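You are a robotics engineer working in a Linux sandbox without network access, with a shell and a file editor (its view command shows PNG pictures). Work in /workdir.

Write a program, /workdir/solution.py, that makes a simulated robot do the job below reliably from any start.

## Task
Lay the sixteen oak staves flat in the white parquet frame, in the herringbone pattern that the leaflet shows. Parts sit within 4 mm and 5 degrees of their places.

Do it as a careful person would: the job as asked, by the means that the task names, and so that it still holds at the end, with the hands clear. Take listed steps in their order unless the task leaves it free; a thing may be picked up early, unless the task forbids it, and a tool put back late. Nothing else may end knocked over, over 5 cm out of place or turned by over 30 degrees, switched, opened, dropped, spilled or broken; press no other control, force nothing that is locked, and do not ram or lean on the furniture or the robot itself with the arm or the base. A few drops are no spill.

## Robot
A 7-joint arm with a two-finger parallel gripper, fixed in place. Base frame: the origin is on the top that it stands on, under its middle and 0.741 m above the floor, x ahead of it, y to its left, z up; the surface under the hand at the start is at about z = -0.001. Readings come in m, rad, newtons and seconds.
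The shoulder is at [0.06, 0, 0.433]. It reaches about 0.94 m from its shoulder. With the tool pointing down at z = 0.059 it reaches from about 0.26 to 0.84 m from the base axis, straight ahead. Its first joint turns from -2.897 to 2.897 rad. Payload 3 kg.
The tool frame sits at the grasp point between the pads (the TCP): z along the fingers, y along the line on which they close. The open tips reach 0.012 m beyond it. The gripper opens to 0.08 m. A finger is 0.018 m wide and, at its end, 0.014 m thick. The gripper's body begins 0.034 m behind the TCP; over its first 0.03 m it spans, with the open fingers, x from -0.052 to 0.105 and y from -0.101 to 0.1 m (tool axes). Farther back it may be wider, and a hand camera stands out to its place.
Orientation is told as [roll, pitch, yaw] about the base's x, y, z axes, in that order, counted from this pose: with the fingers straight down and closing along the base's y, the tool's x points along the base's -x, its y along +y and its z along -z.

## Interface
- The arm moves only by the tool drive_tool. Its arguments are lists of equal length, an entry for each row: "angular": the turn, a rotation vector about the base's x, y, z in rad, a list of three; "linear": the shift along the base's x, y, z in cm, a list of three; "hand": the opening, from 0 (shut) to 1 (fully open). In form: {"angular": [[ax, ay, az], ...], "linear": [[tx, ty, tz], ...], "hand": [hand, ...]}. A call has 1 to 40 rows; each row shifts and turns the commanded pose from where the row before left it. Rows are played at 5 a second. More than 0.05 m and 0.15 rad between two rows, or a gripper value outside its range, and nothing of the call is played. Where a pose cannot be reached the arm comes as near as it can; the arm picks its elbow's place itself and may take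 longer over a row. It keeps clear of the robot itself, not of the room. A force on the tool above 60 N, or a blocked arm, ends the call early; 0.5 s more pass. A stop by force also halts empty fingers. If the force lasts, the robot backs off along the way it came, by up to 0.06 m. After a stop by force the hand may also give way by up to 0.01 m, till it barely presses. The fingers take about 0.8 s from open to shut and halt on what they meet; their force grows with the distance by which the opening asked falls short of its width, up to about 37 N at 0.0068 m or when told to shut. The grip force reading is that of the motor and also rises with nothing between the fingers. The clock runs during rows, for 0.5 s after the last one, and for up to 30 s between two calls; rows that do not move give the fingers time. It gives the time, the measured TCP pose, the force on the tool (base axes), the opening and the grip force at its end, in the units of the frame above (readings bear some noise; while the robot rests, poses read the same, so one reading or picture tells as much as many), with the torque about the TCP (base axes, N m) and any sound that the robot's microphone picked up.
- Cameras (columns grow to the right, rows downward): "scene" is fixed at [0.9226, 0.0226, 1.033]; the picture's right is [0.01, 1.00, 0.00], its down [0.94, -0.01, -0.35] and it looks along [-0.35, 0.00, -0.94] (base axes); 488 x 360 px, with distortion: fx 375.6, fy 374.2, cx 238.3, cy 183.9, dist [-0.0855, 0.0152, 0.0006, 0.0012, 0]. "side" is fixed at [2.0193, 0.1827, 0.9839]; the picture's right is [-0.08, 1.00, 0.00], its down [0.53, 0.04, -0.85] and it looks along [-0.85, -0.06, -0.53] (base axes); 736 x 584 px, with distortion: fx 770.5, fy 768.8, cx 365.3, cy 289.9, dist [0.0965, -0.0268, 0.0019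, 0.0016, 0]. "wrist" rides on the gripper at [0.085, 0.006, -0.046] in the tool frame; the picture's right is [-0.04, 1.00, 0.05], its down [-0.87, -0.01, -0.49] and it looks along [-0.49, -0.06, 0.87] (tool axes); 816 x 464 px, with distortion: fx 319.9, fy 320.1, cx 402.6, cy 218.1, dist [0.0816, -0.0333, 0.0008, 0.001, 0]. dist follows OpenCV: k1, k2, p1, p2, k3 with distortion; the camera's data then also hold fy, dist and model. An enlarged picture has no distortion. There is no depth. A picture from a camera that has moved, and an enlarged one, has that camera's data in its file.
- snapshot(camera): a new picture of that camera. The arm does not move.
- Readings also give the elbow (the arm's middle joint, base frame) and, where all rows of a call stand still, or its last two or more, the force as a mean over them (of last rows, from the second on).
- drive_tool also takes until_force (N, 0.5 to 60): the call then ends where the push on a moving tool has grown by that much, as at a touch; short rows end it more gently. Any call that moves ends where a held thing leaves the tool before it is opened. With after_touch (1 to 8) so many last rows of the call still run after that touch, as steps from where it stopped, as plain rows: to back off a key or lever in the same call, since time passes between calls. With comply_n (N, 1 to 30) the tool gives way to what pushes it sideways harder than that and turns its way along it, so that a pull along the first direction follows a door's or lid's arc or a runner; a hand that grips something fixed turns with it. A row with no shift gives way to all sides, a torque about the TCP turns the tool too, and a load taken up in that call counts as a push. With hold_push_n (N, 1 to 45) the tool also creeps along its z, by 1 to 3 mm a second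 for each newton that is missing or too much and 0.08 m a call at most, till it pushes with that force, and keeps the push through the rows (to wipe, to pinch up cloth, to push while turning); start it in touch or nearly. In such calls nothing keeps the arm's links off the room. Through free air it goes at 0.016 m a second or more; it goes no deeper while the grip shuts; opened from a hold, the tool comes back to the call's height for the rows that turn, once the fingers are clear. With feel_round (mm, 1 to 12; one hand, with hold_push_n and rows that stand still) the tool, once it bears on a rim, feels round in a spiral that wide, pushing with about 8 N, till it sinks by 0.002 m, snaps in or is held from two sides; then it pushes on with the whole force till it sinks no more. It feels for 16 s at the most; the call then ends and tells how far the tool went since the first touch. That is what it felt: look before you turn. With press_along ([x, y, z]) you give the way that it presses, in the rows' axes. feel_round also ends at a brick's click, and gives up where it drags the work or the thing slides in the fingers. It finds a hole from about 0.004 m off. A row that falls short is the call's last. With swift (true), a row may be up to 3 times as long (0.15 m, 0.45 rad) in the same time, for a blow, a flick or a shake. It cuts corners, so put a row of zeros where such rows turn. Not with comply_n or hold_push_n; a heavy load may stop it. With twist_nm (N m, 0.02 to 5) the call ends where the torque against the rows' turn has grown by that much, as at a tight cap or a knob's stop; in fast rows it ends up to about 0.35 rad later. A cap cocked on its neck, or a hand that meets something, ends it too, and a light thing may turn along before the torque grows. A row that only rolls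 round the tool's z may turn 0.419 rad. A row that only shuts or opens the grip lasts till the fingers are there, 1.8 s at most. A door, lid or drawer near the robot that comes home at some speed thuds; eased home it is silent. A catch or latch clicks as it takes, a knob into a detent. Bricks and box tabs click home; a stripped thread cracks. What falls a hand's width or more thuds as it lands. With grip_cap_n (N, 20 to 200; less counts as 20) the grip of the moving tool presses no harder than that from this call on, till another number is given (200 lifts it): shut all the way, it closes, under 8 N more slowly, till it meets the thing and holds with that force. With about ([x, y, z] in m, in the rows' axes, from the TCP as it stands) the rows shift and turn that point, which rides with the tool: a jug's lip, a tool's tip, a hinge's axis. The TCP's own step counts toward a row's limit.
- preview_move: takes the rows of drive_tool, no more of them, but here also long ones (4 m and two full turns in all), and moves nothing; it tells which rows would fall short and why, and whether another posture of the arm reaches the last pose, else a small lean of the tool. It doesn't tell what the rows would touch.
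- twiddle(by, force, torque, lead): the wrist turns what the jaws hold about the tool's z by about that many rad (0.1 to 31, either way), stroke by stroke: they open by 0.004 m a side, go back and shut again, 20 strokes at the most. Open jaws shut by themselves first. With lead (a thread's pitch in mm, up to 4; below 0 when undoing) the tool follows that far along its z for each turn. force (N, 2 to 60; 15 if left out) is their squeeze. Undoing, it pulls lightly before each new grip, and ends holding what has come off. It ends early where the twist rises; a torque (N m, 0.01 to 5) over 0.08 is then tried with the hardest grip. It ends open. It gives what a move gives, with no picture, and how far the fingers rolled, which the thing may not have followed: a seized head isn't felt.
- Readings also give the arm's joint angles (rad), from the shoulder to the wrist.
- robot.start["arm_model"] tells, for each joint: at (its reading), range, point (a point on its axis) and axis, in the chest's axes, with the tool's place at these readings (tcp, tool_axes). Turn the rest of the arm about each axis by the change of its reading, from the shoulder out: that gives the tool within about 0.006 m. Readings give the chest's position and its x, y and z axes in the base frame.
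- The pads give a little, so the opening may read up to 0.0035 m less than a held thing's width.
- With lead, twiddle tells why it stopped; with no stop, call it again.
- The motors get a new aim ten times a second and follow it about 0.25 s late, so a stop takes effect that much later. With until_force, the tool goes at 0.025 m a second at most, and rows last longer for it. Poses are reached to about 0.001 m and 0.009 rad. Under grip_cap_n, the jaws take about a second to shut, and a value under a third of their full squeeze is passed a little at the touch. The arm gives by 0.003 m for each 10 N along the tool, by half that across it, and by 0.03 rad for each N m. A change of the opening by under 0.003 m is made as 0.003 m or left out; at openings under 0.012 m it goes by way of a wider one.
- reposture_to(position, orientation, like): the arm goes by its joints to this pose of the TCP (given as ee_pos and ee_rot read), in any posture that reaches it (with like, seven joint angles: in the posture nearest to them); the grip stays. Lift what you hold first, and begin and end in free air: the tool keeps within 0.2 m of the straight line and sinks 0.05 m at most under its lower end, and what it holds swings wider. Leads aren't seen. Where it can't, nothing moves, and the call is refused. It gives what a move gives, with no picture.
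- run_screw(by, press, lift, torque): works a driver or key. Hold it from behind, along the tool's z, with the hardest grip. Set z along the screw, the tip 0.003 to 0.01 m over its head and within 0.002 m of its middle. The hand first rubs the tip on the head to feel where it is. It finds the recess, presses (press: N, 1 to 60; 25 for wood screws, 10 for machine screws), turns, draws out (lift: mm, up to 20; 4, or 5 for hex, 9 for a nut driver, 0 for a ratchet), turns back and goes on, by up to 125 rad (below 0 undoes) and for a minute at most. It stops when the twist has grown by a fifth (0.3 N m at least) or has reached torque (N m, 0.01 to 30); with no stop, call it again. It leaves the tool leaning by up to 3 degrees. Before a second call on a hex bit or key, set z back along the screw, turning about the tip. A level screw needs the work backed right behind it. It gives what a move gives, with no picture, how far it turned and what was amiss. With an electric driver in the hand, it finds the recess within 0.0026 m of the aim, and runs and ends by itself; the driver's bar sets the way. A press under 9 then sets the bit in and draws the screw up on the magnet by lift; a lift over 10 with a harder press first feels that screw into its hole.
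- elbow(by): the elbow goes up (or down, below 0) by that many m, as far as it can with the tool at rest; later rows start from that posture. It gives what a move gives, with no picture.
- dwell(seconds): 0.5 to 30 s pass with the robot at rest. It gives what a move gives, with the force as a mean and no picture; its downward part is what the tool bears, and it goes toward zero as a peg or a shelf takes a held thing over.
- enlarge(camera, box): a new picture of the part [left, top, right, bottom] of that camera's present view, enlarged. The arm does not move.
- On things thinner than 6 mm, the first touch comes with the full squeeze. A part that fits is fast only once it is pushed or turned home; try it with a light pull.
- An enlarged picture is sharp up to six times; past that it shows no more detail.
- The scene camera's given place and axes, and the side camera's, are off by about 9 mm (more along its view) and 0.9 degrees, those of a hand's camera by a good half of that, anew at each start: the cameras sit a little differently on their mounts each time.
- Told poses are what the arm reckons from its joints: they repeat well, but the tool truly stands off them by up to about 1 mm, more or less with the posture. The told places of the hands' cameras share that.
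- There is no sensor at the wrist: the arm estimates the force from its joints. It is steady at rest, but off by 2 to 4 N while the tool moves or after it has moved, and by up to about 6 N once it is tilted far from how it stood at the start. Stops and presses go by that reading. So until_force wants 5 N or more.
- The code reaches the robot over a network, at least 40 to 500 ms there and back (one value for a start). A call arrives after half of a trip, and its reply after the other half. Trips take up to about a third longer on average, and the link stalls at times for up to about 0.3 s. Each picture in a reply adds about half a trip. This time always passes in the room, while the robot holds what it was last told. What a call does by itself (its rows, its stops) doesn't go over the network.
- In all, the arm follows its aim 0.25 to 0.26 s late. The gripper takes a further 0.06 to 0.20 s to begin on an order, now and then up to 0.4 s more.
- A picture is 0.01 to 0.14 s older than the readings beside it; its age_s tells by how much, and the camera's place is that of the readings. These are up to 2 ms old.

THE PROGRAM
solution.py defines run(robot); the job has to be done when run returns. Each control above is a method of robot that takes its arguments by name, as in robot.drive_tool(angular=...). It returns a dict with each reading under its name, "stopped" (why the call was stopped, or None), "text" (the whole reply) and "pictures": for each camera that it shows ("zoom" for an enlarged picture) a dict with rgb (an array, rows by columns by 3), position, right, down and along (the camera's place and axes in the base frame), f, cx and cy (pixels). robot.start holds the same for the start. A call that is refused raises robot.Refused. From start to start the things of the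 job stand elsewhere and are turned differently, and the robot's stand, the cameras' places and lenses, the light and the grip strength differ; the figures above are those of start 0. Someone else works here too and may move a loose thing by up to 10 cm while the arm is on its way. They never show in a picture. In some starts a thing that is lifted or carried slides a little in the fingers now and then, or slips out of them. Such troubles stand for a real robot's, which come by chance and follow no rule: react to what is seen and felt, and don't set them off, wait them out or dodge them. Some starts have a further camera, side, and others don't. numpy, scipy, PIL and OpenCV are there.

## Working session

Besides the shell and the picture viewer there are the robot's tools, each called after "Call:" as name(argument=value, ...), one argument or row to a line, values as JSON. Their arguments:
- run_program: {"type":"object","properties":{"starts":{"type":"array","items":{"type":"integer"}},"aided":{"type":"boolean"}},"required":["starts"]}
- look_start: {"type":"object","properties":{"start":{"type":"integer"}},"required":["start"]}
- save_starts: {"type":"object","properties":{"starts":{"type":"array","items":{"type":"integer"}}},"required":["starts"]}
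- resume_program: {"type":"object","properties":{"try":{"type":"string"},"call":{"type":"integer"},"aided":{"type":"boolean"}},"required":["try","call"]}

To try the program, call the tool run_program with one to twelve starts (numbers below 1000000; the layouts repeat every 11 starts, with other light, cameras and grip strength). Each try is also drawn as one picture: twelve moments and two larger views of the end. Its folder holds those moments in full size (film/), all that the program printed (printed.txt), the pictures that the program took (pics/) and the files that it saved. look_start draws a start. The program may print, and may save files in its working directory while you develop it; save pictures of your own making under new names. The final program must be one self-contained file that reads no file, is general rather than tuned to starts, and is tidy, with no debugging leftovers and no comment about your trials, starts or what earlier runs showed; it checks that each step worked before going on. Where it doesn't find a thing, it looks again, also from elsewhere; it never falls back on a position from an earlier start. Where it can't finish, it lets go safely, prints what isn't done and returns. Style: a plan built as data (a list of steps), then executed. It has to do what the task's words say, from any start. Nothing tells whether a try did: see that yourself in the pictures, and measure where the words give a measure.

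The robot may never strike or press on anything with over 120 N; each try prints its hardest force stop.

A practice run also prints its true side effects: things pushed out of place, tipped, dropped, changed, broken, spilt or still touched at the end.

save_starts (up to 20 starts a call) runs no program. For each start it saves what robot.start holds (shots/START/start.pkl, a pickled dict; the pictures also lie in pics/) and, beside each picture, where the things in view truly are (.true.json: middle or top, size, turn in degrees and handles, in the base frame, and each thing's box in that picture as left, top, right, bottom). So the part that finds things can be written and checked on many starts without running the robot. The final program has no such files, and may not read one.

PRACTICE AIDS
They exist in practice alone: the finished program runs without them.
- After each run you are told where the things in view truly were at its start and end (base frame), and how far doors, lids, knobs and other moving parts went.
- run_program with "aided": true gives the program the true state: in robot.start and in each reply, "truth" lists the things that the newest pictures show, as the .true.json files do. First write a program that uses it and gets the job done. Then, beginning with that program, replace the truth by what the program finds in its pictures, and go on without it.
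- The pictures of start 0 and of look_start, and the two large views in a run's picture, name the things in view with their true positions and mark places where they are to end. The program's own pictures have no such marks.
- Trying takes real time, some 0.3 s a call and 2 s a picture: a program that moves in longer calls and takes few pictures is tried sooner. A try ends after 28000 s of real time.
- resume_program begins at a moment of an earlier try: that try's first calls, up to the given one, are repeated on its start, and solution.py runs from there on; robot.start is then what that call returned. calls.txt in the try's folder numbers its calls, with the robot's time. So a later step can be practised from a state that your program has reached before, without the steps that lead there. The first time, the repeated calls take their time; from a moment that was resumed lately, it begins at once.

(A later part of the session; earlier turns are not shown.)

```bash
cd /workdir && cat src/h_job.py
```

```text
# ---------------------------------------------------------------- the job

ATTEMPTS = 8
TOLERANCE = 0.0034
SQUEEZE = 0.008
# How a stave may have slid in the fingers, ever more: along itself, out of them, and turning on the pads.
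SLIDES = ((0.0007, 0.0001, 0.005), (0.005, 0.003, 0.01), (0.005, 0.003, 0.08), (0.01, 0.004, 0.2))
NEARBY = (FLAT / 4, FLAT, FLAT * 2)


class Job:
    """The actions that the plan's steps name. Each raises Setback where it did not work."""

    def __init__(self, robot):
        self.robot, self.arm, self.bench = robot, Arm(robot), Bench()
        self.eyes = Eyes(robot, self.arm, self.bench)
        self.held = None
        self.awkward = []
        self.slipped = []
        self.unchecked = set()
        JOBS.append(self) #D

    def travel(self, pose):
        self.arm.travel(pose, self.bench.obstacles(), self.held)

    # -- getting to know the bench

    def survey(self):
        """Finds frame and leaflet, feels the height of the frame's floor and calibrates the hand camera."""
        arm, bench, eyes = self.arm, self.bench, self.eyes
        bench.frame = bench.sheet = None
        arm.open_to(FULL_GAP)
        spotted = sorted((spot_frame(View(picture)) for picture in self.robot.start["pictures"].values()),
                         key=lambda item: -item[0])
        bench.frame, overview = eyes.find_frame([frame.centre for merit, frame in spotted if merit > FRAME_MERIT])
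        others = [overview, *filter(None, (eyes.look_from(*view) for view in SURVEY_VIEWS))]
        front = eyes.look_from(*LEAFLET_VIEW)
        if front is None:
            raise Setback("the leaflet cannot be looked at")
        eyes.survey = [front, *others]
        eyes.calibrate()
        for yaw, (x, y) in ((np.pi / 2, (0.0, -0.03)), (0, (-0.03, 0.0))):
            self.travel(Pose(bench.spot(x, y, 0.08), tool_axes(bench.frame.yaw + yaw)))
            eyes.survey.append(eyes.snap())
        arm.open_to(0)
        arm.rise(-0.04)
        touched = arm.touch(arm.pose.shifted(-0.03 * UP))
        floor = arm.pose.position[2] - TIP
        arm.rise(0.06)
        if not touched:
            raise Setback("the frame's floor was not felt")
        eyes.calibrate(floor)
        sheet, agreement = find_leaflet(bench.frame, front, others)
        log('leaflet', bench.frame.local(sheet.centre), agreement) #D
        if agreement < 0.45:
            raise Setback("the leaflet is not to be seen")
        bench.sheet, bench.tint = sheet, table_tint(bench.frame, others)

    def read_leaflet(self):
        bench, drawing = self.bench, drawing_box(self.bench.sheet)
        self.arm.open_to(FULL_GAP)
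        for aside, lean, distance in itertools.product((0, -0.4, 0.4), (0.35, 0.1), (0.24, 0.32)):
            view = self.eyes.look(drawing.centre, bench.sheet.yaw + np.pi / 2 + aside, lean, distance)
            places = view and (read_pattern(bench.sheet, view)
                               or read_pattern(bench.sheet, self.eyes.zoom(view, drawing.grown(0.015))))
            if places:
                bench.places = laying_order(places)
                log('pattern', hash(tuple(places)) % 1000) #D
                return
        raise Setback("the leaflet's drawing cannot be read")

    def find_all_staves(self):
        """Finds the staves in the survey's pictures, then in new ones from other places while any are missing."""
        bench, eyes = self.bench, self.eyes
        if eyes.survey:
            eyes.stock(bench.spot(-0.05, 0.05), (0.6, 0.36), eyes.survey)
            eyes.survey = []
        for x, y in SEARCH_SPOTS:
            if bench.missing():
                if bench.outline is None:
                    bench.clutter = [box for box in bench.clutter if norm(box.centre - bench.spot(x, y)) > 0.18]
                with contextlib.suppress(Setback):
                    self.look_again(bench.spot(x, y), 0.34)
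        if bench.missing():
            raise Setback(f"not found: {', '.join(bench.missing())}")
        if bench.outline is None:
            self.awkward = [stave.centre for stave in bench.loose
                            if not any(grips(self.arm, stave, bench.obstacles(but=stave)))]
        bench.stake_out()

    def look_again(self, point, distance=0.26):
        """Brings the frame and the staves round the point up to date."""
        self.arm.open_to(FULL_GAP)
        views = self.eyes.look_round(point, distance, count=3)
        if not self.eyes.track_frame(views):
            self.eyes.refind_frame()
            self.unchecked |= set(self.bench.laid)
        self.eyes.find_stray(point, views)
        self.eyes.stock(point, (0.22, 0.22), views)

    def sight(self, stave, views):
        """The loose stave as the views show it; if they do not, it counts as missing."""
        bench = self.bench
        spreads = (FREE / 4, FREE) if bench.astray(stave) else NEARBY
        seen = self.eyes.recognise(stave, views, spreads, bench.covers(but=stave))
        bench.loose.remove(stave)
        if seen is None:
            raise Setback(f"the {stave.kind} is not where it was", stave.centre)
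        if seen.cells == 1 and not seen.on_edge:
            seen = with_grain(seen, views[0])
        bench.loose.append(seen)
        return seen

    # -- taking a stave

    def best_grip(self, staves, place, close_by=False):
        """The best grip on one of the staves; those beside awkward ones go first, to make room."""
        arm, bench, rated = self.arm, self.bench, []
        yaw = arm.pose.angles[0] if close_by or place is None else bench.frame.yaw + bench.ideal(place).yaw
        for stave in staves:
            apart = min([0.2, *(norm(point - stave.centre) for point in self.awkward)])
            for grip in grips(arm, stave, bench.obstacles(but=stave), margin=0.0007 if close_by else 0.002):
                way = placing(arm, bench, place, stave.relative(*grip.pose)) if place else (False, 0)
                if way:
                    rated.append((grip.cost + 50 * way[1] + 0.1 * abs(grip.pose.angles[0] - yaw) + 4 * apart, grip))
        return min(rated, key=lambda item: item[0], default=(0, None))[1]

    def pick(self, grip, place):
        """Looks at the stave from just above, grips it and lifts it."""
        arm, bench = self.arm, self.bench
        for _ in range(3):
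            arm.open_to(max(grip.opening, PITCH))
            self.travel(grip.pose.shifted(HOVER * UP))
            stave = self.sight(grip.stave, [self.eyes.snap()])
            grip = self.best_grip([stave], place, close_by=True)
            if grip is None:
                raise Setback(f"there is no room to grip the {stave.kind}")
            if norm(turn_between(arm.pose.axes, grip.pose.axes)) < 0.3:
                break
        arm.open_to(grip.opening)
        self.travel(grip.pose.shifted(0.02 * stave.axes[:, 2]))
        if not arm.edge_to(grip.pose):
            arm.rise(HOVER)
            raise Setback("a finger met something beside the stave", stave.centre)
        arm.open_to(2 * stave.half[1] - SQUEEZE)
        log(' grip', stave.kind, stave.centre, grip.cost, (arm.gap - 2 * stave.half[1]) * 1000, (arm.pose.position - grip.pose.position) * 1000) #D
        if abs(arm.gap - 2 * stave.half[1] + 0.001) > 0.003:
            arm.open_to(grip.opening)
            arm.rise(HOVER)
            bench.loose.remove(stave)
            raise Setback(f"the fingers did not close on the {stave.kind}", stave.centre)
        bench.loose.remove(stave)
        self.held = stave.relative(at_height(grip.pose.position, arm.pose.position[2]), grip.pose.axes)
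        arm.rise(max(0.02, bench.frame.top + 0.022 - stave.bottom))
        self.check_grip()

    def has_lost_hold(self):
        return self.arm.gap < 2 * self.held.half[1] - 0.0045

    def check_grip(self):
        if self.has_lost_hold():
            raise Setback(f"the {self.held.kind} slipped out of the fingers")

    def drag(self, drag):
        """Skims in over the stave's way, presses on its top and draws it along."""
        arm = self.arm
        arm.open_to(0)
        self.travel(drag.end.shifted(SKIM * UP))
        if not arm.edge_to(drag.start.shifted(SKIM * UP)):
            arm.move(drag.end.shifted(SKIM * UP))
            raise Setback("the hand did not get over the stave", drag.stave.centre)
        touched = arm.touch(drag.start.shifted((drag.stave.centre[2] - drag.stave.top + 0.002) * UP))
        sunk = arm.pose.position[2] - drag.start.position[2]
        if touched:
            first, last = (pose.shifted((sunk - 0.002) * UP) for pose in (drag.start, drag.end))
            arm.drive([first] * 3 + straight(first, last, 0.006) + [last])
        log(' drag', drag.stave.kind, drag.stave.centre, drag.moved.centre - drag.stave.centre, drag.start.angles, touched, sunk * 1000, arm.reading['ft_force'], arm.reading['stopped']) #D
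        arm.rise(SKIM - sunk)
        arm.move(drag.end.shifted(SKIM * UP))
        if not touched:
            raise Setback("the stave was not felt under the fingertips", drag.stave.centre)

    def make_room(self, staves):
        """Drags one of the staves, or a neighbour, to where it can be gripped, or takes a neighbour away."""
        arm, bench, eyes = self.arm, self.bench, self.eyes
        staves = sorted(staves, key=lambda stave: -min(box.distance(stave.centre) for box in (*STAND, bench.sheet)))
        drag = next(filter(None, (freeing_drag(arm, bench, stave, self.slipped) for stave in staves)), None)
        if drag:
            arm.open_to(FULL_GAP)
            seen = self.sight(drag.stave, eyes.look_round(drag.stave.centre, 0.24, count=1))
            if norm(seen.centre - drag.stave.centre) < 0.004:
                self.drag(drag)
                self.follow_drag(drag, seen)
            return
        for neighbour in sorted(bench.loose, key=lambda other: other.distance(staves[0].centre)):
            grip = neighbour.distance(staves[0].centre) < 0.19 and self.best_grip([neighbour], None)
            if grip:
                self.pick(grip, None)
                self.put_aside(keep_off=staves[0].centre)
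                return
        raise Setback(f"no {staves[0].kind} can be reached", staves[0].centre)

    def follow_drag(self, drag, stave):
        """Finds the dragged stave again, and notes a slant of the fingertips with which it stayed behind."""
        bench, way = self.bench, drag.moved.centre - stave.centre
        bench.loose.remove(stave)
        if not bench.astray(stave):
            views = self.eyes.look_round(drag.moved.centre, 0.26, count=1)
            self.eyes.stock(drag.moved.centre, (0.16, 0.16), views)
        if bench.missing():
            self.look_again(stave.centre + 0.3 * way)
        slant = abs(drag.start.angles[1:])
        if norm(slant) > 0.3 and any(norm(other.centre - stave.centre) < min(0.015, 0.4 * norm(way))
                                     for other in bench.loose):
            log(' SLIPPED', slant) #D
            self.slipped = [*self.slipped[-3:], slant]

    def take(self, place):
        for _ in range(5):
            self.find_all_staves()
            staves = [stave for stave in self.bench.loose if stave.kind == place.kind]
            grip = self.best_grip([stave for stave in staves if not stave.on_edge], place)
            if grip:
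                self.pick(grip, place)
                return
            if any(map(self.bench.astray, staves)):
                break
            self.make_room(staves)
        raise Setback(f"no {place.kind} came free")

    # -- putting it down

    def let_go(self):
        """Opens the fingers a little; gives the stave as it was held."""
        stave, self.held = self.held.carried(*self.arm.pose), None
        self.arm.open_to(self.arm.gap + 0.008)
        return stave

    def put_aside(self, keep_off=None):
        """Sets the held stave down on the table; one that is on edge is then laid over with a finger."""
        arm, bench = self.arm, self.bench
        parked = parking(arm, bench, self.held.carried(*arm.pose), self.held, keep_off)
        if parked is None:
            raise Setback("there is no free spot on the table")
        log(' park', parked.centre, parked.on_edge) #D
        pose = pose_for(self.held, parked)
        self.travel(pose.shifted(0.035 * UP))
        self.check_grip()
        arm.touch(pose.shifted(-0.004 * UP))
        self.let_go()
        if parked.on_edge:
            arm.open_to(FULL_GAP)
            arm.touch(arm.pose.shifted(0.055 * parked.axes[:, 1]), 10)
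            arm.rise(0.03)
            self.look_again(parked.world([0, 0.03, 0]))
        else:
            arm.rise(0.03)
            bench.loose.append(parked)

    def clear_strays(self):
        """Lays flat on the table what has fallen on the frame, on other staves or on its edge."""
        bench = self.bench
        for _ in range(6):
            self.find_all_staves()
            stray = max(filter(bench.astray, bench.loose), key=lambda stave: stave.top, default=None)
            if stray is None:
                return
            self.unchecked |= bench.laid_near(stray, 0.015)
            place, grip = bench.place_of(stray), self.best_grip([stray], None)
            if place:
                bench.loose.remove(stray)
                self.note_laid(place, stray)
            elif grip:
                self.pick(grip, None)
                self.put_aside()
            else:
                self.make_room([stray])
        raise Setback("a fallen stave cannot be cleared away")

    def note_laid(self, place, stave):
        ideal = self.bench.ideal(place)
        self.bench.laid[place] = replace(ideal, centre=at_height(self.bench.in_frame(stave).centre, ideal.centre[2]))
        self.unchecked.add(place)

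    def aims(self, place):
        """The tool's poses for lowering the held stave into the frame and for having it home."""
        way = placing(self.arm, self.bench, place, self.held)
        if way is None:
            raise Setback("there is no room for the hand over the place")
        turned, short = way
        return [pose_for(self.held, target.nudged(HALF_TURN) if turned else target)
                .shifted(-short * self.bench.frame.axes[:, 1]) for target in self.bench.slot(place)]

    def measure_held(self):
        """Finds the held stave and the frame in one picture."""
        self.check_grip()
        view, pose = self.eyes.snap(), self.arm.pose
        spreads = [(np.array([[along, 0.0004, out], [0.005, turning, 0.005]]) @ abs(self.held.axes)).ravel()
                   for along, out, turning in SLIDES]
        seen = self.eyes.recognise(self.held.carried(*pose), [view], spreads, ())
        if seen is None:
            raise Setback(f"the {self.held.kind} does not sit in the fingers as expected")
        self.held = seen.relative(*pose)
        if not self.eyes.track_frame([view], [seen]):
            raise Setback("the frame is not where it was", self.bench.frame.centre)

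    def insert(self, place):
        """Lowers the held stave into its slot, slides it home and lets go."""
        arm, bench = self.arm, self.bench
        above = (THICK * bench.scale + 0.004) * UP
        self.travel(self.aims(place)[0].shifted(above + 0.008 * UP))
        fumble(self) #D
        for nudge in ((0, 0), (1, -1), (-1, 1), (1, 1), (-1, -1)):
            self.measure_held()
            entry, home = self.aims(place)
            entry = entry.shifted(bench.frame.axes[:, :2] @ nudge * 0.001)
            arm.move(entry.shifted(above))
            arm.touch(entry.shifted(-0.002 * UP))
            self.check_grip()
            # Between laid staves the fingertips stop on these, with the stave as high as they overlap it.
            height = arm.pose.position[2] - entry.position[2]
            overlap_ = self.held.carried(*entry).top - min(box.carried(*entry).bottom for box in finger_boxes(arm.gap))
            log(' insert', bench.leeway(place).ravel() * 1000, 'h', height * 1000, overlap_ * 1000, 'err', (arm.pose.position - entry.position) @ bench.frame.axes[:, :2] * 1000, np.degrees(turn_between(entry.axes, arm.pose.axes)), arm.reading['ft_force']) #D
            if height < overlap_ + 0.002:
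                break
            arm.move(entry.shifted(above + 0.008 * UP))
        else:
            self.unchecked |= bench.laid_near(bench.slot(place)[1], 0.01)
            raise Setback(f"the {place.kind} does not go into its slot", entry.position)
        arm.move(entry.shifted((height + 0.001) * UP))
        arm.move(home.shifted((height + 0.001) * UP), 0.0015)
        log(' home', (arm.pose.position - home.position) @ bench.frame.axes[:, :2] * 1000, arm.reading['ft_force'] @ bench.frame.axes) #D
        self.note_laid(place, self.let_go())
        arm.rise(0.03)

    # -- checking what is laid

    def inspect(self, place):
        """Looks at the laid stave from just above and feels whether it lies on the frame's floor."""
        arm, bench, eyes = self.arm, self.bench, self.eyes
        stave = bench.on_frame(bench.laid[place])
        arm.open_to(max(arm.opening, PITCH))
        if stave.grown([0, 0, 0.06]).distance(arm.pose.position) > 0:
            self.travel(self.over(stave))
        views = [eyes.snap()]
        eyes.track_frame(views)
        stave, covers = bench.on_frame(bench.laid[place]), bench.covers(but=place)
        stave = (eyes.recognise(stave, views, NEARBY, covers)
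                 or eyes.recognise(stave, eyes.look_round(stave.centre, 0.2), NEARBY, covers) or stave)
        bench.laid[place] = bench.in_frame(stave)
        arm.open_to(0)
        self.travel(self.over(stave))
        top = Pose(at_height(arm.pose.position, stave.top + TIP), arm.pose.axes)
        for force in (TOUCH_FORCE, 15):
            arm.touch(top.shifted(-0.004 * UP), force)
            proud = arm.pose.position[2] - top.position[2]
            if proud < 0.002:
                break
        arm.rise(0.03)
        log(' laid', (bench.laid[place].centre - bench.ideal(place).centre)[:2] * 1000, np.degrees(wrap(bench.laid[place].yaw, np.pi / 2)), 'proud', proud * 1000) #D
        if abs(proud) > 0.002:
            del bench.laid[place]
            self.unchecked.discard(place)
            raise Setback(f"the {place.kind} does not lie flat in its place", stave.centre)

    def over(self, stave):
        """An upright pose above a laid stave, with as little turning of the hand as may be."""
        arm, bench = self.arm, self.bench
        for back, swing in itertools.product((0, 0.012), sorted(np.radians(np.arange(-180, 180, 15)), key=abs)):
            pose = Pose(at_height(stave.centre, stave.top + TIP + 0.025) - back * bench.frame.axes[:, 1],
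                        tool_axes(arm.pose.angles[0] + swing))
            if all(arm.fits(pose.shifted(-down * UP), arm.gap, [*bench.leaflet_parts(), *STAND]) for down in (0, 0.03)):
                return pose
        raise Setback(f"the hand cannot get over the laid {stave.kind}")

    def settle(self, place):
        """Inspects a laid stave, and draws it home where it lies short of that."""
        arm, bench = self.arm, self.bench
        for tucks_left in (3, 2, 1, 0):
            self.inspect(place)
            stave, home = bench.on_frame(bench.laid[place]), bench.slot(place)[1]
            if home.offset(stave) < 0.0025 or (tucks_left < 2 and bench.ideal(place).offset(bench.laid[place]) < 0.0025):
                self.unchecked.discard(place)
                return
            obstacles = [*bench.leaflet_parts(), *STAND]
            drag = tucks_left and best_drag(arm, stave, home, obstacles, presses(arm, stave, obstacles))
            if not drag:
                raise Setback(f"the {place.kind} does not come home")
            self.drag(drag)
            bench.laid[place] = bench.in_frame(home)
            arm.rise(0.02)

    def lay(self, place):
        """Lays the place's stave, once all that come before it are known to lie right."""
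        bench = self.bench
        self.clear_strays()
        for due in bench.places[:bench.places.index(place) + 1]:
            if due not in bench.laid:
                self.take(due)
                self.insert(due)
            if due in self.unchecked:
                self.settle(due)

    def review(self):
        """Looks over the whole floor; a stave that is not plainly in its place is inspected again."""
        bench, eyes = self.bench, self.eyes
        self.lay(bench.places[-1])
        views = self.withdraw(count=2)
        if not eyes.track_frame(views):
            raise Setback("the frame is not where it was", bench.frame.centre)
        for place in bench.places:
            ideal, covers = bench.on_frame(bench.ideal(place)), bench.covers(but=place)
            seen = eyes.recognise(bench.on_frame(bench.laid[place]), views, NEARBY[:1], covers)
            if seen is None or norm(seen.centre - ideal.centre) > TOLERANCE \
                    or wrong_colour(seen, face_colours(seen, views, covers), bench.tint):
                log('DOUBT', place.name, seen and norm(seen.centre - ideal.centre)) #D
                self.unchecked.add(place)
        self.lay(bench.places[-1])

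    def withdraw(self, count=1):
        """Takes the open hand well above the frame; gives what it sees from there."""
        self.arm.open_to(FULL_GAP)
        return self.eyes.look_round(self.bench.frame.centre, 0.28, count)

    # -- when something went wrong

    def recover(self, setback):
        """Frees the hand and looks again where things are in doubt."""
        if self.held is not None and self.has_lost_hold():
            self.held, setback.point = None, self.held.carried(*self.arm.pose).centre
            self.arm.rise(0.03)
        elif self.held is not None:
            self.put_aside()
        if setback.point is not None:
            self.look_again(at_height(setback.point, self.bench.frame.top))

    def give_up(self):
        """Sets down what is held, where it is if there is no better spot, and takes the hand away."""
        for action in (self.put_aside, self.set_down):
            with contextlib.suppress(Setback):
                if self.held is not None and not self.has_lost_hold():
                    action()
        self.held = None
        with contextlib.suppress(Setback):
            if self.bench.sheet is not None:
                self.withdraw()

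    def set_down(self):
        self.arm.touch(Pose(at_height(self.arm.pose.position, self.bench.frame.bottom + TIP), self.arm.pose.axes))
        self.let_go()
        self.arm.rise(0.03)


@dataclass
class Step:
    name: str
    action: object
    arguments: tuple = ()


PREPARATION = [Step("survey the bench", Job.survey),
               Step("read the leaflet", Job.read_leaflet),
               Step("find the staves", Job.find_all_staves)]


def build_plan(places):
    return [*(Step(f"lay the {place.name}", Job.lay, (place,)) for place in places),
            Step("check the finished floor", Job.review),
            Step("take the hand away", Job.withdraw)]


def execute(job, steps):
    """Carries the steps out in their order; gives those that are left undone."""
    for index, step in enumerate(steps):
        setback = None
        log('STEP', step.name, job.arm.reading['time'], round(time.process_time())) #D
        for _ in range(ATTEMPTS):
            try:
                if setback:
                    job.recover(setback)
                step.action(job, *step.arguments)
                break
            except Setback as trouble:
                setback = trouble
                print(f"While trying to {step.name}: {setback}.")
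                log('SETBACK', trouble, job.arm.reading['time'], len(SNAPS), job.arm.reading['stopped']) #D
        else:
            return steps[index:]
    return []


def run(robot):
    job = Job(robot)
    undone = execute(job, PREPARATION) or execute(job, build_plan(job.bench.places))
    if undone:
        job.give_up()
        print(f"Not done: {'; '.join(step.name for step in undone)}.")
    print(f"{len(set(job.bench.laid) - job.unchecked)} of {STAVES} staves are laid and checked.")
```

```bash
cd /workdir && cat src/f_bench.py src/c_leaflet.py
```

```text
# ---------------------------------------------------------------- what is known of the bench

GRIP_DEPTH = 0.008
HOVER = 0.04
SKIM = 0.008
ENTRY_GAP = 0.0025
MOST_PACKING = 0.002
CLEAR_BORDER = 0.105
TALLEST_THING = 0.27
HALF_TURN = [0, 0, 0, 0, 0, np.pi]


def laying_order(places):
    """From the back left corner to the front right one, in the leaflet's stages of five, five and six."""
    def ahead_of(first, second):
        apart = (second.middle - first.middle) * [1, -1]
        beside = abs(apart) < (first.span + second.span) / 2
        return (beside[1] and apart[0] > 0) or (beside[0] and apart[1] > 0)

    ranked, order = sorted(places, key=lambda place: place.middle @ [1, -1]), []
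    for stage in (ranked[:5], ranked[5:10], ranked[10:]):
        while stage:
            order.append(next(place for place in stage if not any(ahead_of(other, place) for other in stage)))
            stage.remove(order[-1])
    return order


@dataclass(eq=False)
class Bench:
    """Laid staves are kept in the frame's axes, all else in the base frame."""
    frame: Box = None
    sheet: Box = None
    tint: np.ndarray = None
    outline: np.ndarray = None
    fence: list = field(default_factory=list)
    places: list = field(default_factory=list)
    loose: list = field(default_factory=list)
    clutter: list = field(default_factory=list)
    laid: dict = field(default_factory=dict)

    @property
    def scale(self):
        return scale_of(self.frame)

    def spot(self, x, y, height=0.0):
        return at_height(self.frame.world([x, y, 0]), self.frame.bottom + height)

    def on_frame(self, box):
        return box.carried(self.frame.centre, self.frame.axes)

    def in_frame(self, box):
        return box.relative(self.frame.centre, self.frame.axes)

    def staves(self, but=None):
        laid = [self.on_frame(stave) for place, stave in self.laid.items() if place is not but]
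        return laid + [stave for stave in self.loose if stave is not but]

    def missing(self):
        """How many staves of each kind the pattern needs beyond those that are known."""
        return (collections.Counter(place.kind for place in self.places)
                - collections.Counter(stave.kind for stave in self.staves()))

    def leaflet_parts(self):
        """The sheet and its prop; till it is found, all the room where it may stand."""
        if self.sheet is None:
            return [self.on_frame(Box.between([-0.3, 0.17, 0], [0.32, 0.45, 0.26]))]
        wide, high, _ = self.sheet.half
        parts = Box.between([-wide, -high, -0.016], [wide, high, 0]), Box.between([-wide, -high, -0.11], [wide, 0, 0])
        return [part.carried(self.sheet.centre, self.sheet.axes) for part in parts]

    def covers(self, but=None):
        return [*STAND, self.sheet, *frame_parts(self.frame)[1:], *self.staves(but)]

    def obstacles(self, but=None):
        if self.frame is None:
            return [*STAND, Box.between([-1, -1, -1], [1, 1, TALLEST_THING])]
        return [*self.fence, *self.leaflet_parts(), *STAND, *self.supports(but)]

    def supports(self, but=None):
        """The low things and, last, the table."""
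        table = Box.between([-2, -2, -1], [2, 2, self.frame.bottom])
        return [*self.staves(but), *frame_parts(self.frame), *self.clutter, table]

    def stake_out(self):
        """Widens the outline of the kit to all its parts, and fences off the table beyond, where tall things stand."""
        corners = [box.corners()[:, :2] for box in (self.frame, *self.loose)]
        corners += [] if self.outline is None else [self.outline]
        self.outline = cv2.convexHull(np.vstack(corners).astype(np.float32))[:, 0]
        self.fence = []
        for angle in np.radians(np.arange(0, 360, 30)):
            axes = self.frame.axes @ turn_z(angle)
            edge = (self.outline @ axes[:2, 0]).max() + CLEAR_BORDER
            self.fence.append(Box.between([edge, -2, -1], [edge + 2, 2, TALLEST_THING]).carried(np.zeros(3), axes))

    def astray(self, stave):
        """Whether a loose stave lies otherwise than flat on the table."""
        return stave.top > self.frame.bottom + THICK * self.scale + 0.005

    def place_of(self, stave):
        """The open place in which a loose stave happens to lie, or nearly so."""
        stave = self.in_frame(stave)
        for place in self.places:
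            ideal = self.ideal(place)
            yaw = wrap(stave.yaw - ideal.yaw, np.pi / 2 if stave.cells == 1 else np.pi)
            if place not in self.laid and place.kind == stave.kind and abs(stave.top - ideal.top) < 0.004 \
                    and abs(yaw) < 0.15 and norm(stave.centre - ideal.centre) < 0.01:
                return place
        return None

    def laid_near(self, box, within):
        return {place for place, stave in self.laid.items()
                if box.distance(self.on_frame(stave).skin(0.01)).min() < within}

    def on_table(self, point):
        """Whether the point lies within the outline of the kit, and so surely on the table."""
        return cv2.pointPolygonTest(self.outline, (float(point[0]), float(point[1])), True) > 0.012

    def ideal(self, place):
        half = stave_half(place.cells, self.scale)
        height = FRAME_FLOOR * self.scale - self.frame.half[2] + half[2]
        return Stave(np.append(place.middle * PITCH * self.scale, height), turn_z(0 if place.across else np.pi / 2),
                     half, place.cells, place.pale)

    def leeway(self, place):
        """How far the stave's middle can go from its ideal place, down and up each of the frame's axes."""
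        ideal = self.ideal(place)
        reach = (abs(ideal.axes) @ ideal.half)[:2]
        limits = np.outer([1, 1], [-1, 1]) * FRAME_INNER * self.scale / 2
        for (other, stave), axis in itertools.product(self.laid.items(), (0, 1)):
            apart = other.middle - place.middle
            if other is not place and abs(apart[1 - axis]) < (other.span + place.span)[1 - axis] / 2:
                skin = stave.skin(0.01)
                facing = skin[abs(skin[:, 1 - axis] - ideal.centre[1 - axis]) < reach[1 - axis], axis]
                if apart[axis] < 0:
                    limits[axis, 0] = facing.max(initial=limits[axis, 0])
                else:
                    limits[axis, 1] = facing.min(initial=limits[axis, 1])
        return limits + np.outer(reach, [1, -1]) - ideal.centre[:2, None]

    def slot(self, place):
        """Where to lower the stave, and where to slide it so that the staves still to come have room."""
        entry, home = np.zeros(3), np.zeros(3)
        for axis, (low, high) in enumerate(self.leeway(place)):
            waiting = {np.sign((other.middle - place.middle)[axis]) for other in self.places
                       if other is not place and other not in self.laid
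                       and abs(other.middle - place.middle)[1 - axis] < (other.span + place.span)[1 - axis] / 2}
            gap = min(ENTRY_GAP, (high - low) / 2)
            entry[axis] = np.clip(0, low + gap, high - gap)
            home[axis] = np.clip(0, low + min(gap, JOINT), high - min(gap, JOINT))
            if len(waiting) == 1:
                home[axis] = max(low - 0.0003, -MOST_PACKING) if waiting == {1} else min(high + 0.0003, MOST_PACKING)
        ideal = self.ideal(place)
        return [self.on_frame(replace(ideal, centre=ideal.centre + shift)) for shift in (entry, home)]


# ---------------------------------------------------------------- choosing grips and drags

@dataclass(eq=False)
class Grip:
    stave: Stave
    pose: Pose
    opening: float
    cost: float


@dataclass(eq=False)
class Drag:
    """The shut fingertips press on a stave's top at `start` and take it along to `end`."""
    stave: Stave
    moved: Stave
    start: Pose
    end: Pose


def grips(arm, stave, obstacles, worst=2.5, margin=0.002):
    """For each way round that the hand can take the top of the stave's sides, the easiest grip."""
    options = [((along / 0.024) ** 2 + (0.002 / play) ** 2, along, play)
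               for along in np.arange(-4, 5) * 0.008 for play in (0.008, 0.005, 0.003, 0.002)
               if abs(along) < stave.half[0] - 0.014]
    for yaw in np.radians((0, 180, 90, 270) if stave.cells == 1 else (0, 180)):
        for cost, along, play in sorted(option for option in options if option[0] < worst):
            pose = Pose(stave.world([along, 0, stave.half[2] + TIP - GRIP_DEPTH]), stave.axes @ tool_axes(yaw))
            opening = 2 * (stave.half[1] + play)
            if finger_room(pose, opening, obstacles) > margin + 0.5 * (play - 0.002) and all(
                    arm.fits(pose.shifted(height * UP), opening, obstacles, margin) for height in (0, HOVER)):
                yield Grip(stave, pose, opening, cost)
                break


def easy_to_grip(arm, stave, obstacles):
    return any(grips(arm, stave, obstacles, worst=0.17, margin=0.004))


def placing(arm, bench, place, held):
    """Whether the held stave goes in turned by half a turn, and how far short of its place for lack of room."""
    home, obstacles = bench.slot(place)[1], [*bench.leaflet_parts(), *STAND]
    backwards = bool(abs(wrap(pose_for(held, home).angles[0] - bench.frame.yaw - np.pi / 4)) > np.pi / 2)
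    for short, turned in itertools.product(np.arange(0, 0.036, 0.006), (backwards, not backwards)):
        pose = pose_for(held, home.nudged(HALF_TURN) if turned else home).shifted(-short * bench.frame.axes[:, 1])
        if arm.fits(pose, PITCH, obstacles):
            return turned, short
    return None


def presses(arm, stave, obstacles, slipped=()):
    """Ways to press on the stave's top with shut fingertips, as poses and points of contact, best first.

    Far leant fingertips hold only with a corner. Leans and rolls near the `slipped` ones are left out.
    """
    tips = np.vstack([box.corners() for box in finger_boxes(0)[:2]])
    span = np.array([np.pi, 1.1, 0.8, 0.012, 0.012])

    def press(values):
        axes = tool_axes(heading(stave.centre - SHOULDER) + values[0], *values[1:3])
        corners = tips @ axes.T
        point = stave.world([*values[3:] / max(1, norm(values[3:]) / (stave.half[1] - 0.005)), stave.half[2]])
        return Pose(point - corners[corners[:, 2] < corners[:, 2].min() + 0.001].mean(axis=0), axes), point

    def merit(values):
        slant = abs(values[1:3])
        if (slant[0] > 0.62 and slant[1] < 0.3) or any(norm(slant - other) < 0.12 for other in slipped):
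            return -1
        room = hand_room(press(values)[0], 0, obstacles) + 0.0015
        return min(room, 0.01) - np.clip(room, 0, 0.01) * (abs(values) @ [0.005, 0.25, 0.35, 10, 10])

    upright = [np.array([yaw, 0, 0, 0, 0]) for yaw in np.radians(sorted(range(-105, 200, 15), key=abs))]
    easy = [press(values) for values in upright if arm.fits(press(values)[0], 0, obstacles, margin=0)]
    if len(easy) >= 6:
        return easy
    chance = np.random.default_rng()
    kept, tries = [], [*upright, *chance.uniform(-span, span, (5000, 5))]
    for shrink in (0.15, 0.1, 0.07, 0.05, 0.03, 0.02, 0.01, 0.01):
        ranked, kept = sorted(kept + [(merit(values), values) for values in tries], key=lambda item: -item[0]), []
        for worth, values in ranked:
            alike = [other for _, other in kept if norm((values - other)[:3]) < 0.3]
            if len(alike) < 5 and all(norm((values - other)[3:]) > 0.004 for other in alike) \
                    and arm.fits(press(values)[0], 0, obstacles, margin=-1):
                kept.append((worth, values))
                if len(kept) == 50:
                    break
        tries = [values + chance.normal(size=5) * shrink * [1, 1, 1, 0.04, 0.04] for _, values in kept * 25]
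    return [press(values) for worth, values in kept if worth > 0]


def best_drag(arm, stave, moved, obstacles, starts):
    """The first of the presses that stays clear all along the way and does not tip the stave forward."""
    way = (moved.centre - stave.centre) / max(norm(moved.centre - stave.centre), 1e-6)
    swing = turn_z(moved.yaw - stave.yaw)
    for start, point in starts:
        end = Pose(moved.centre + swing @ (start.position - stave.centre), swing @ start.axes)
        if stave.distance(point + 0.0135 * way) < 0.001 and abs(end.angles[0] - start.angles[0]) < 2 and all(
                arm.fits(pose.shifted(height * UP), 0, obstacles, margin=-0.002)
                for height in (0, SKIM) for pose in straight(start, end, 0.02, 0.3)[::-1] + [start]):
            return Drag(stave, moved, start, end)
    return None


def slides_freely(bench, stave, moved, obstacles):
    start, end = stave.skin(0.012), moved.skin(0.012)
    low = [box for box in obstacles if box.top > stave.bottom + 0.004]

    def room(points):
        return min(room_round(points, low), norm(points[:, :2]).min() - FOOT_RADIUS)

    least = min(room(start) - 0.001, 0.003)
    return bench.on_table(moved.centre) and all(room(start + part * (end - start)) > least
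                                                for part in (1, 0.5, 0.25, 0.75, 0.1))


def downhill_drag(arm, bench, stave):
    """Draws a leaning stave off what it leans on."""
    level = replace(stave, centre=at_height(stave.centre, stave.top - stave.half[2]), axes=turn_z(stave.yaw))
    bearing = heading(stave.axes[:, 2]) + np.random.default_rng().uniform(-0.6, 0.6)
    moved, obstacles = replace(level, centre=level.centre + 0.02 * turn_z(bearing)[:, 0]), bench.obstacles(but=stave)
    drag = best_drag(arm, level, moved, obstacles, presses(arm, level, obstacles))
    return drag and replace(drag, stave=stave)


def freeing_slides(arm, bench, stave, movers):
    """Slides of the movers after which the stave is easy to grip, even if they fall a little short; shortest first."""
    others = {mover: bench.obstacles(but=mover) for mover in movers}
    options = itertools.product(movers, (0.02, 0.035, 0.05, 0.065, 0.08, 0.1, 0.125, 0.15, 0.18, 0.22),
                                (0, -0.4, 0.4, -0.8, 0.8), np.radians(np.arange(0, 360, 15)))
    for mover, length, swing, bearing in sorted(options, key=lambda option: option[1] + 0.1 * abs(option[2])):
        moved, short = (mover.nudged([far * np.cos(bearing), far * np.sin(bearing), 0, 0, 0, swing])
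                        for far in (length, length - 0.01))
        freed = short if mover is stave else stave
        if slides_freely(bench, mover, moved, others[mover]) \
                and easy_to_grip(arm, freed, [box for box in (short, *others[mover]) if box is not freed]):
            yield mover, moved


def first_slides(arm, bench, stave):
    """Slides of the stave over a part of a way that would free it if no other staves lay about."""
    goals = itertools.islice(freeing_slides(arm, replace(bench, loose=[stave]), stave, [stave]), 30)
    for part, (_, goal) in itertools.product((0.8, 0.6, 0.4, 0.3, 0.2), goals):
        moved = replace(stave, centre=stave.centre + part * (goal.centre - stave.centre))
        if slides_freely(bench, stave, moved, bench.obstacles(but=stave)):
            yield stave, moved


def freeing_drag(arm, bench, stave, slipped=()):
    """A drag, of the stave or a neighbour, that makes it easy to grip or at least brings that nearer."""
    if stave.tilt > 0.08:
        return downhill_drag(arm, bench, stave)
    movers = [stave]
    if easy_to_grip(arm, stave, replace(bench, loose=[]).obstacles()):
        movers = [other for other in bench.loose if room_round(stave.skin(0.01), [other]) < 0.025]
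    starts = {mover: presses(arm, mover, bench.obstacles(but=mover), slipped) for mover in movers}
    slides = itertools.chain(freeing_slides(arm, bench, stave, list(filter(starts.get, movers))),
                             first_slides(arm, bench, stave))
    drags = (best_drag(arm, mover, moved, bench.obstacles(but=mover), starts[mover]) for mover, moved in slides)
    return next(filter(None, drags), None)


def parking(arm, bench, stave, held, keep_off=None):
    """The nearest free spot on the table where the stave can be put down, laid over if on edge, and taken again."""
    obstacles = bench.obstacles(but=stave)
    spots = plane_grid(bench.spot(0, 0, stave.half[2]), bench.frame.axes, (0.46, 0.24), 0.015).reshape(-1, 3)
    spots = [spot for spot in spots[np.argsort(norm(spots - stave.centre))]
             if bench.on_table(spot) and (keep_off is None or norm(spot - keep_off) > 0.26)]
    for room, spot, yaw in itertools.product((0.024, 0.006), spots, np.radians((90, 270, 0, 180))):
        parked = replace(stave, centre=spot, axes=bench.frame.axes @ turn_z(yaw))
        taken = parked.nudged([0, 0.02, 0, 0, 0, 0]).grown([0, 0.02, 0]) if stave.on_edge else parked
        if all(map(bench.on_table, taken.grown(-0.014).corners())) \
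                and room_round(taken.skin(0.012), obstacles[:-1]) > room \
                and arm.fits(pose_for(held, parked), 0.056, obstacles) \
                and (room < 0.01 or easy_to_grip(arm, parked, obstacles)):
            return parked
    return None


# ---------------------------------------------------------------- the leaflet

SHEET_LEAN = np.radians(30)
# The "from above" drawing: its middle and its side, in widths of the sheet from the sheet's middle.
DRAWING_AT = np.array([0.321, -0.203, 0.0])
DRAWING_SIDE = 0.217


@dataclass(frozen=True)
class Place:
    """A stave's place in the pattern: its first cell, and whether it runs along the frame's x."""
    column: int
    row: int
    cells: int
    pale: bool
    across: bool

    @property
    def span(self):
        return np.array([self.cells, 1] if self.across else [1, self.cells])

    @property
    def middle(self):
        """In cells from the middle of the frame."""
        return np.array([self.column, self.row]) + (self.span - CELLS) / 2

    @property
    def kind(self):
        return stave_name(self.cells, self.pale)

    @property
    def name(self):
        return f"{self.kind} at column {self.column + 1}, row {self.row + 1}"


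def sheet_box(frame, x, y, yaw, width, lean=SHEET_LEAN):
    axes = frame.axes @ turn_z(yaw) @ turn([np.pi / 2 - lean, 0, 0])
    half = np.array([width, width / np.sqrt(2), 0.0002]) / 2
    return Box(at_height(frame.world([x, y, 0]), frame.bottom) + axes[:, 1] * (half[1] + 0.006), axes, half)


def find_leaflet(frame, front, others):
    """The sheet that leans behind the frame, and the share of its outline that the views confirm."""
    def likeness(y, yaw, blur):
        sheet = sheet_box(frame, 0, y, yaw, 0.3)
        grid = plane_grid(sheet.centre, sheet.axes, sheet.half, 0.004)
        (first, seen), *rest = [(cv2.GaussianBlur(np.log(view.colours(grid)[..., 2] + 10), (0, 0), blur),
                                 view.project(grid)[1]) for view in (front, *others)]
        return sum(np.corrcoef(first[seen & shown], image[seen & shown])[0, 1]
                   for image, shown in rest if (seen & shown).mean() > 0.1)

    y, yaw = max(itertools.product(np.arange(0.14, 0.34, 0.015), np.arange(-0.32, 0.33, 0.08)),
                 key=lambda guess: likeness(*guess, 3))
    y, yaw = max(itertools.product(y + np.arange(-3, 4) * 0.004, yaw + np.arange(-3, 4) * 0.02),
                 key=lambda guess: likeness(*guess, 1))
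    border, faces = box_outline(sheet_box(frame, 0, y, yaw, 0.42).half, 0.02, 0.0)
    border = border[faces.sum(axis=1)[:, 2] > 0]

    def outline_merit(guess):
        sheet = sheet_box(frame, guess[0], y, yaw, guess[1])
        return sum(front.edge_merit(sheet.world(border * sheet.half), blur).mean() for blur in (2, 4))

    x, width = max(itertools.product(np.arange(-0.14, 0.14, 0.003), np.arange(0.37, 0.47, 0.004)), key=outline_merit)

    def pieces_of(values, _):
        sheet = sheet_box(frame, *values)
        chosen = [(view, border[view.shows(sheet.world(border.mean(axis=1) * sheet.half), [frame])])
                  for view in (front, *others)]

        def model(trial):
            box = sheet_box(frame, *trial)
            return [(view, box.world(pieces * box.half)) for view, pieces in chosen if len(pieces)]

        return model

    values, agree = fit_edges([x, y, yaw, width, SHEET_LEAN], [0.008, 0.006, 0.03, 0.01, 0.005], pieces_of,
                              (0.016, 0.012, 0.003, 0.002), sheet_box(frame, x, y, yaw, width).centre)
    return sheet_box(frame, *values), share(agree)


def drawing_box(sheet):
    width = 2 * sheet.half[0]
    return Box(sheet.world(DRAWING_AT * width), sheet.axes, np.array([1, 1, 0]) * DRAWING_SIDE * width / 2)


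def read_pattern(sheet, view):
    """The places that the drawing shows, or nothing where it is not read for certain."""
    drawing, size = drawing_box(sheet), 24
    grid = plane_grid(drawing.centre, drawing.axes, drawing.half * 1.3, 2 * drawing.half[0] / CELLS / size)
    image = np.log(view.colours(grid) + 10)

    def tiles(x, y, zoom):
        ticks = (np.arange(CELLS * size) + 0.5 - CELLS * size / 2) * zoom + (len(image) - 1) / 2
        return sample(image, np.dstack(np.meshgrid(ticks + x, ticks + y))).reshape(CELLS, size, CELLS, size, 3)

    def unevenness(guess):
        return tiles(*guess)[:, 1::2, :, 1::2].var(axis=(1, 3)).sum()

    x, y, _ = min(itertools.product(range(-15, 16, 3), range(-15, 16, 3), [1]), key=unevenness)
    best = min(itertools.product(x + np.arange(-2, 3), y + np.arange(-2, 3), np.arange(0.94, 1.07, 0.015)),
               key=unevenness)
    light = tiles(*best)[..., 1]
    shade = light[:, 5:-5, :, 5:-5].mean(axis=(1, 3))
    level = (shade - shade.min()) / np.ptp(shade)
    pale = level > 0.5
    if abs(level - 0.5).min() < 0.15:
        return []

    def seams(cells, is_pale):
        lines = cells[:, 5:-5].mean(axis=1)
        darkest = np.minimum(lines[:, :-1, -4:].min(axis=2), lines[:, 1:, :4].min(axis=2))
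        return (lines[:, 1:, 5:-5].mean(axis=2) - darkest)[is_pale[:, 1:] & is_pale[:, :-1]].sum()

    pale_across = bool(seams(light, pale) < seams(light.transpose(2, 3, 0, 1), pale.T))
    places = []
    for colour in (True, False):
        across = colour == pale_across
        runs = ndimage.label(pale == colour, np.outer(*([[0, 1, 0], [1, 1, 1]][::1 if across else -1])))[0]
        places += [Place(columns.start, rows.start, runs[rows, columns].size, colour, across)
                   for rows, columns in ndimage.find_objects(runs)]
    return places if len(places) == STAVES and max(place.cells for place in places) <= 3 else []
```

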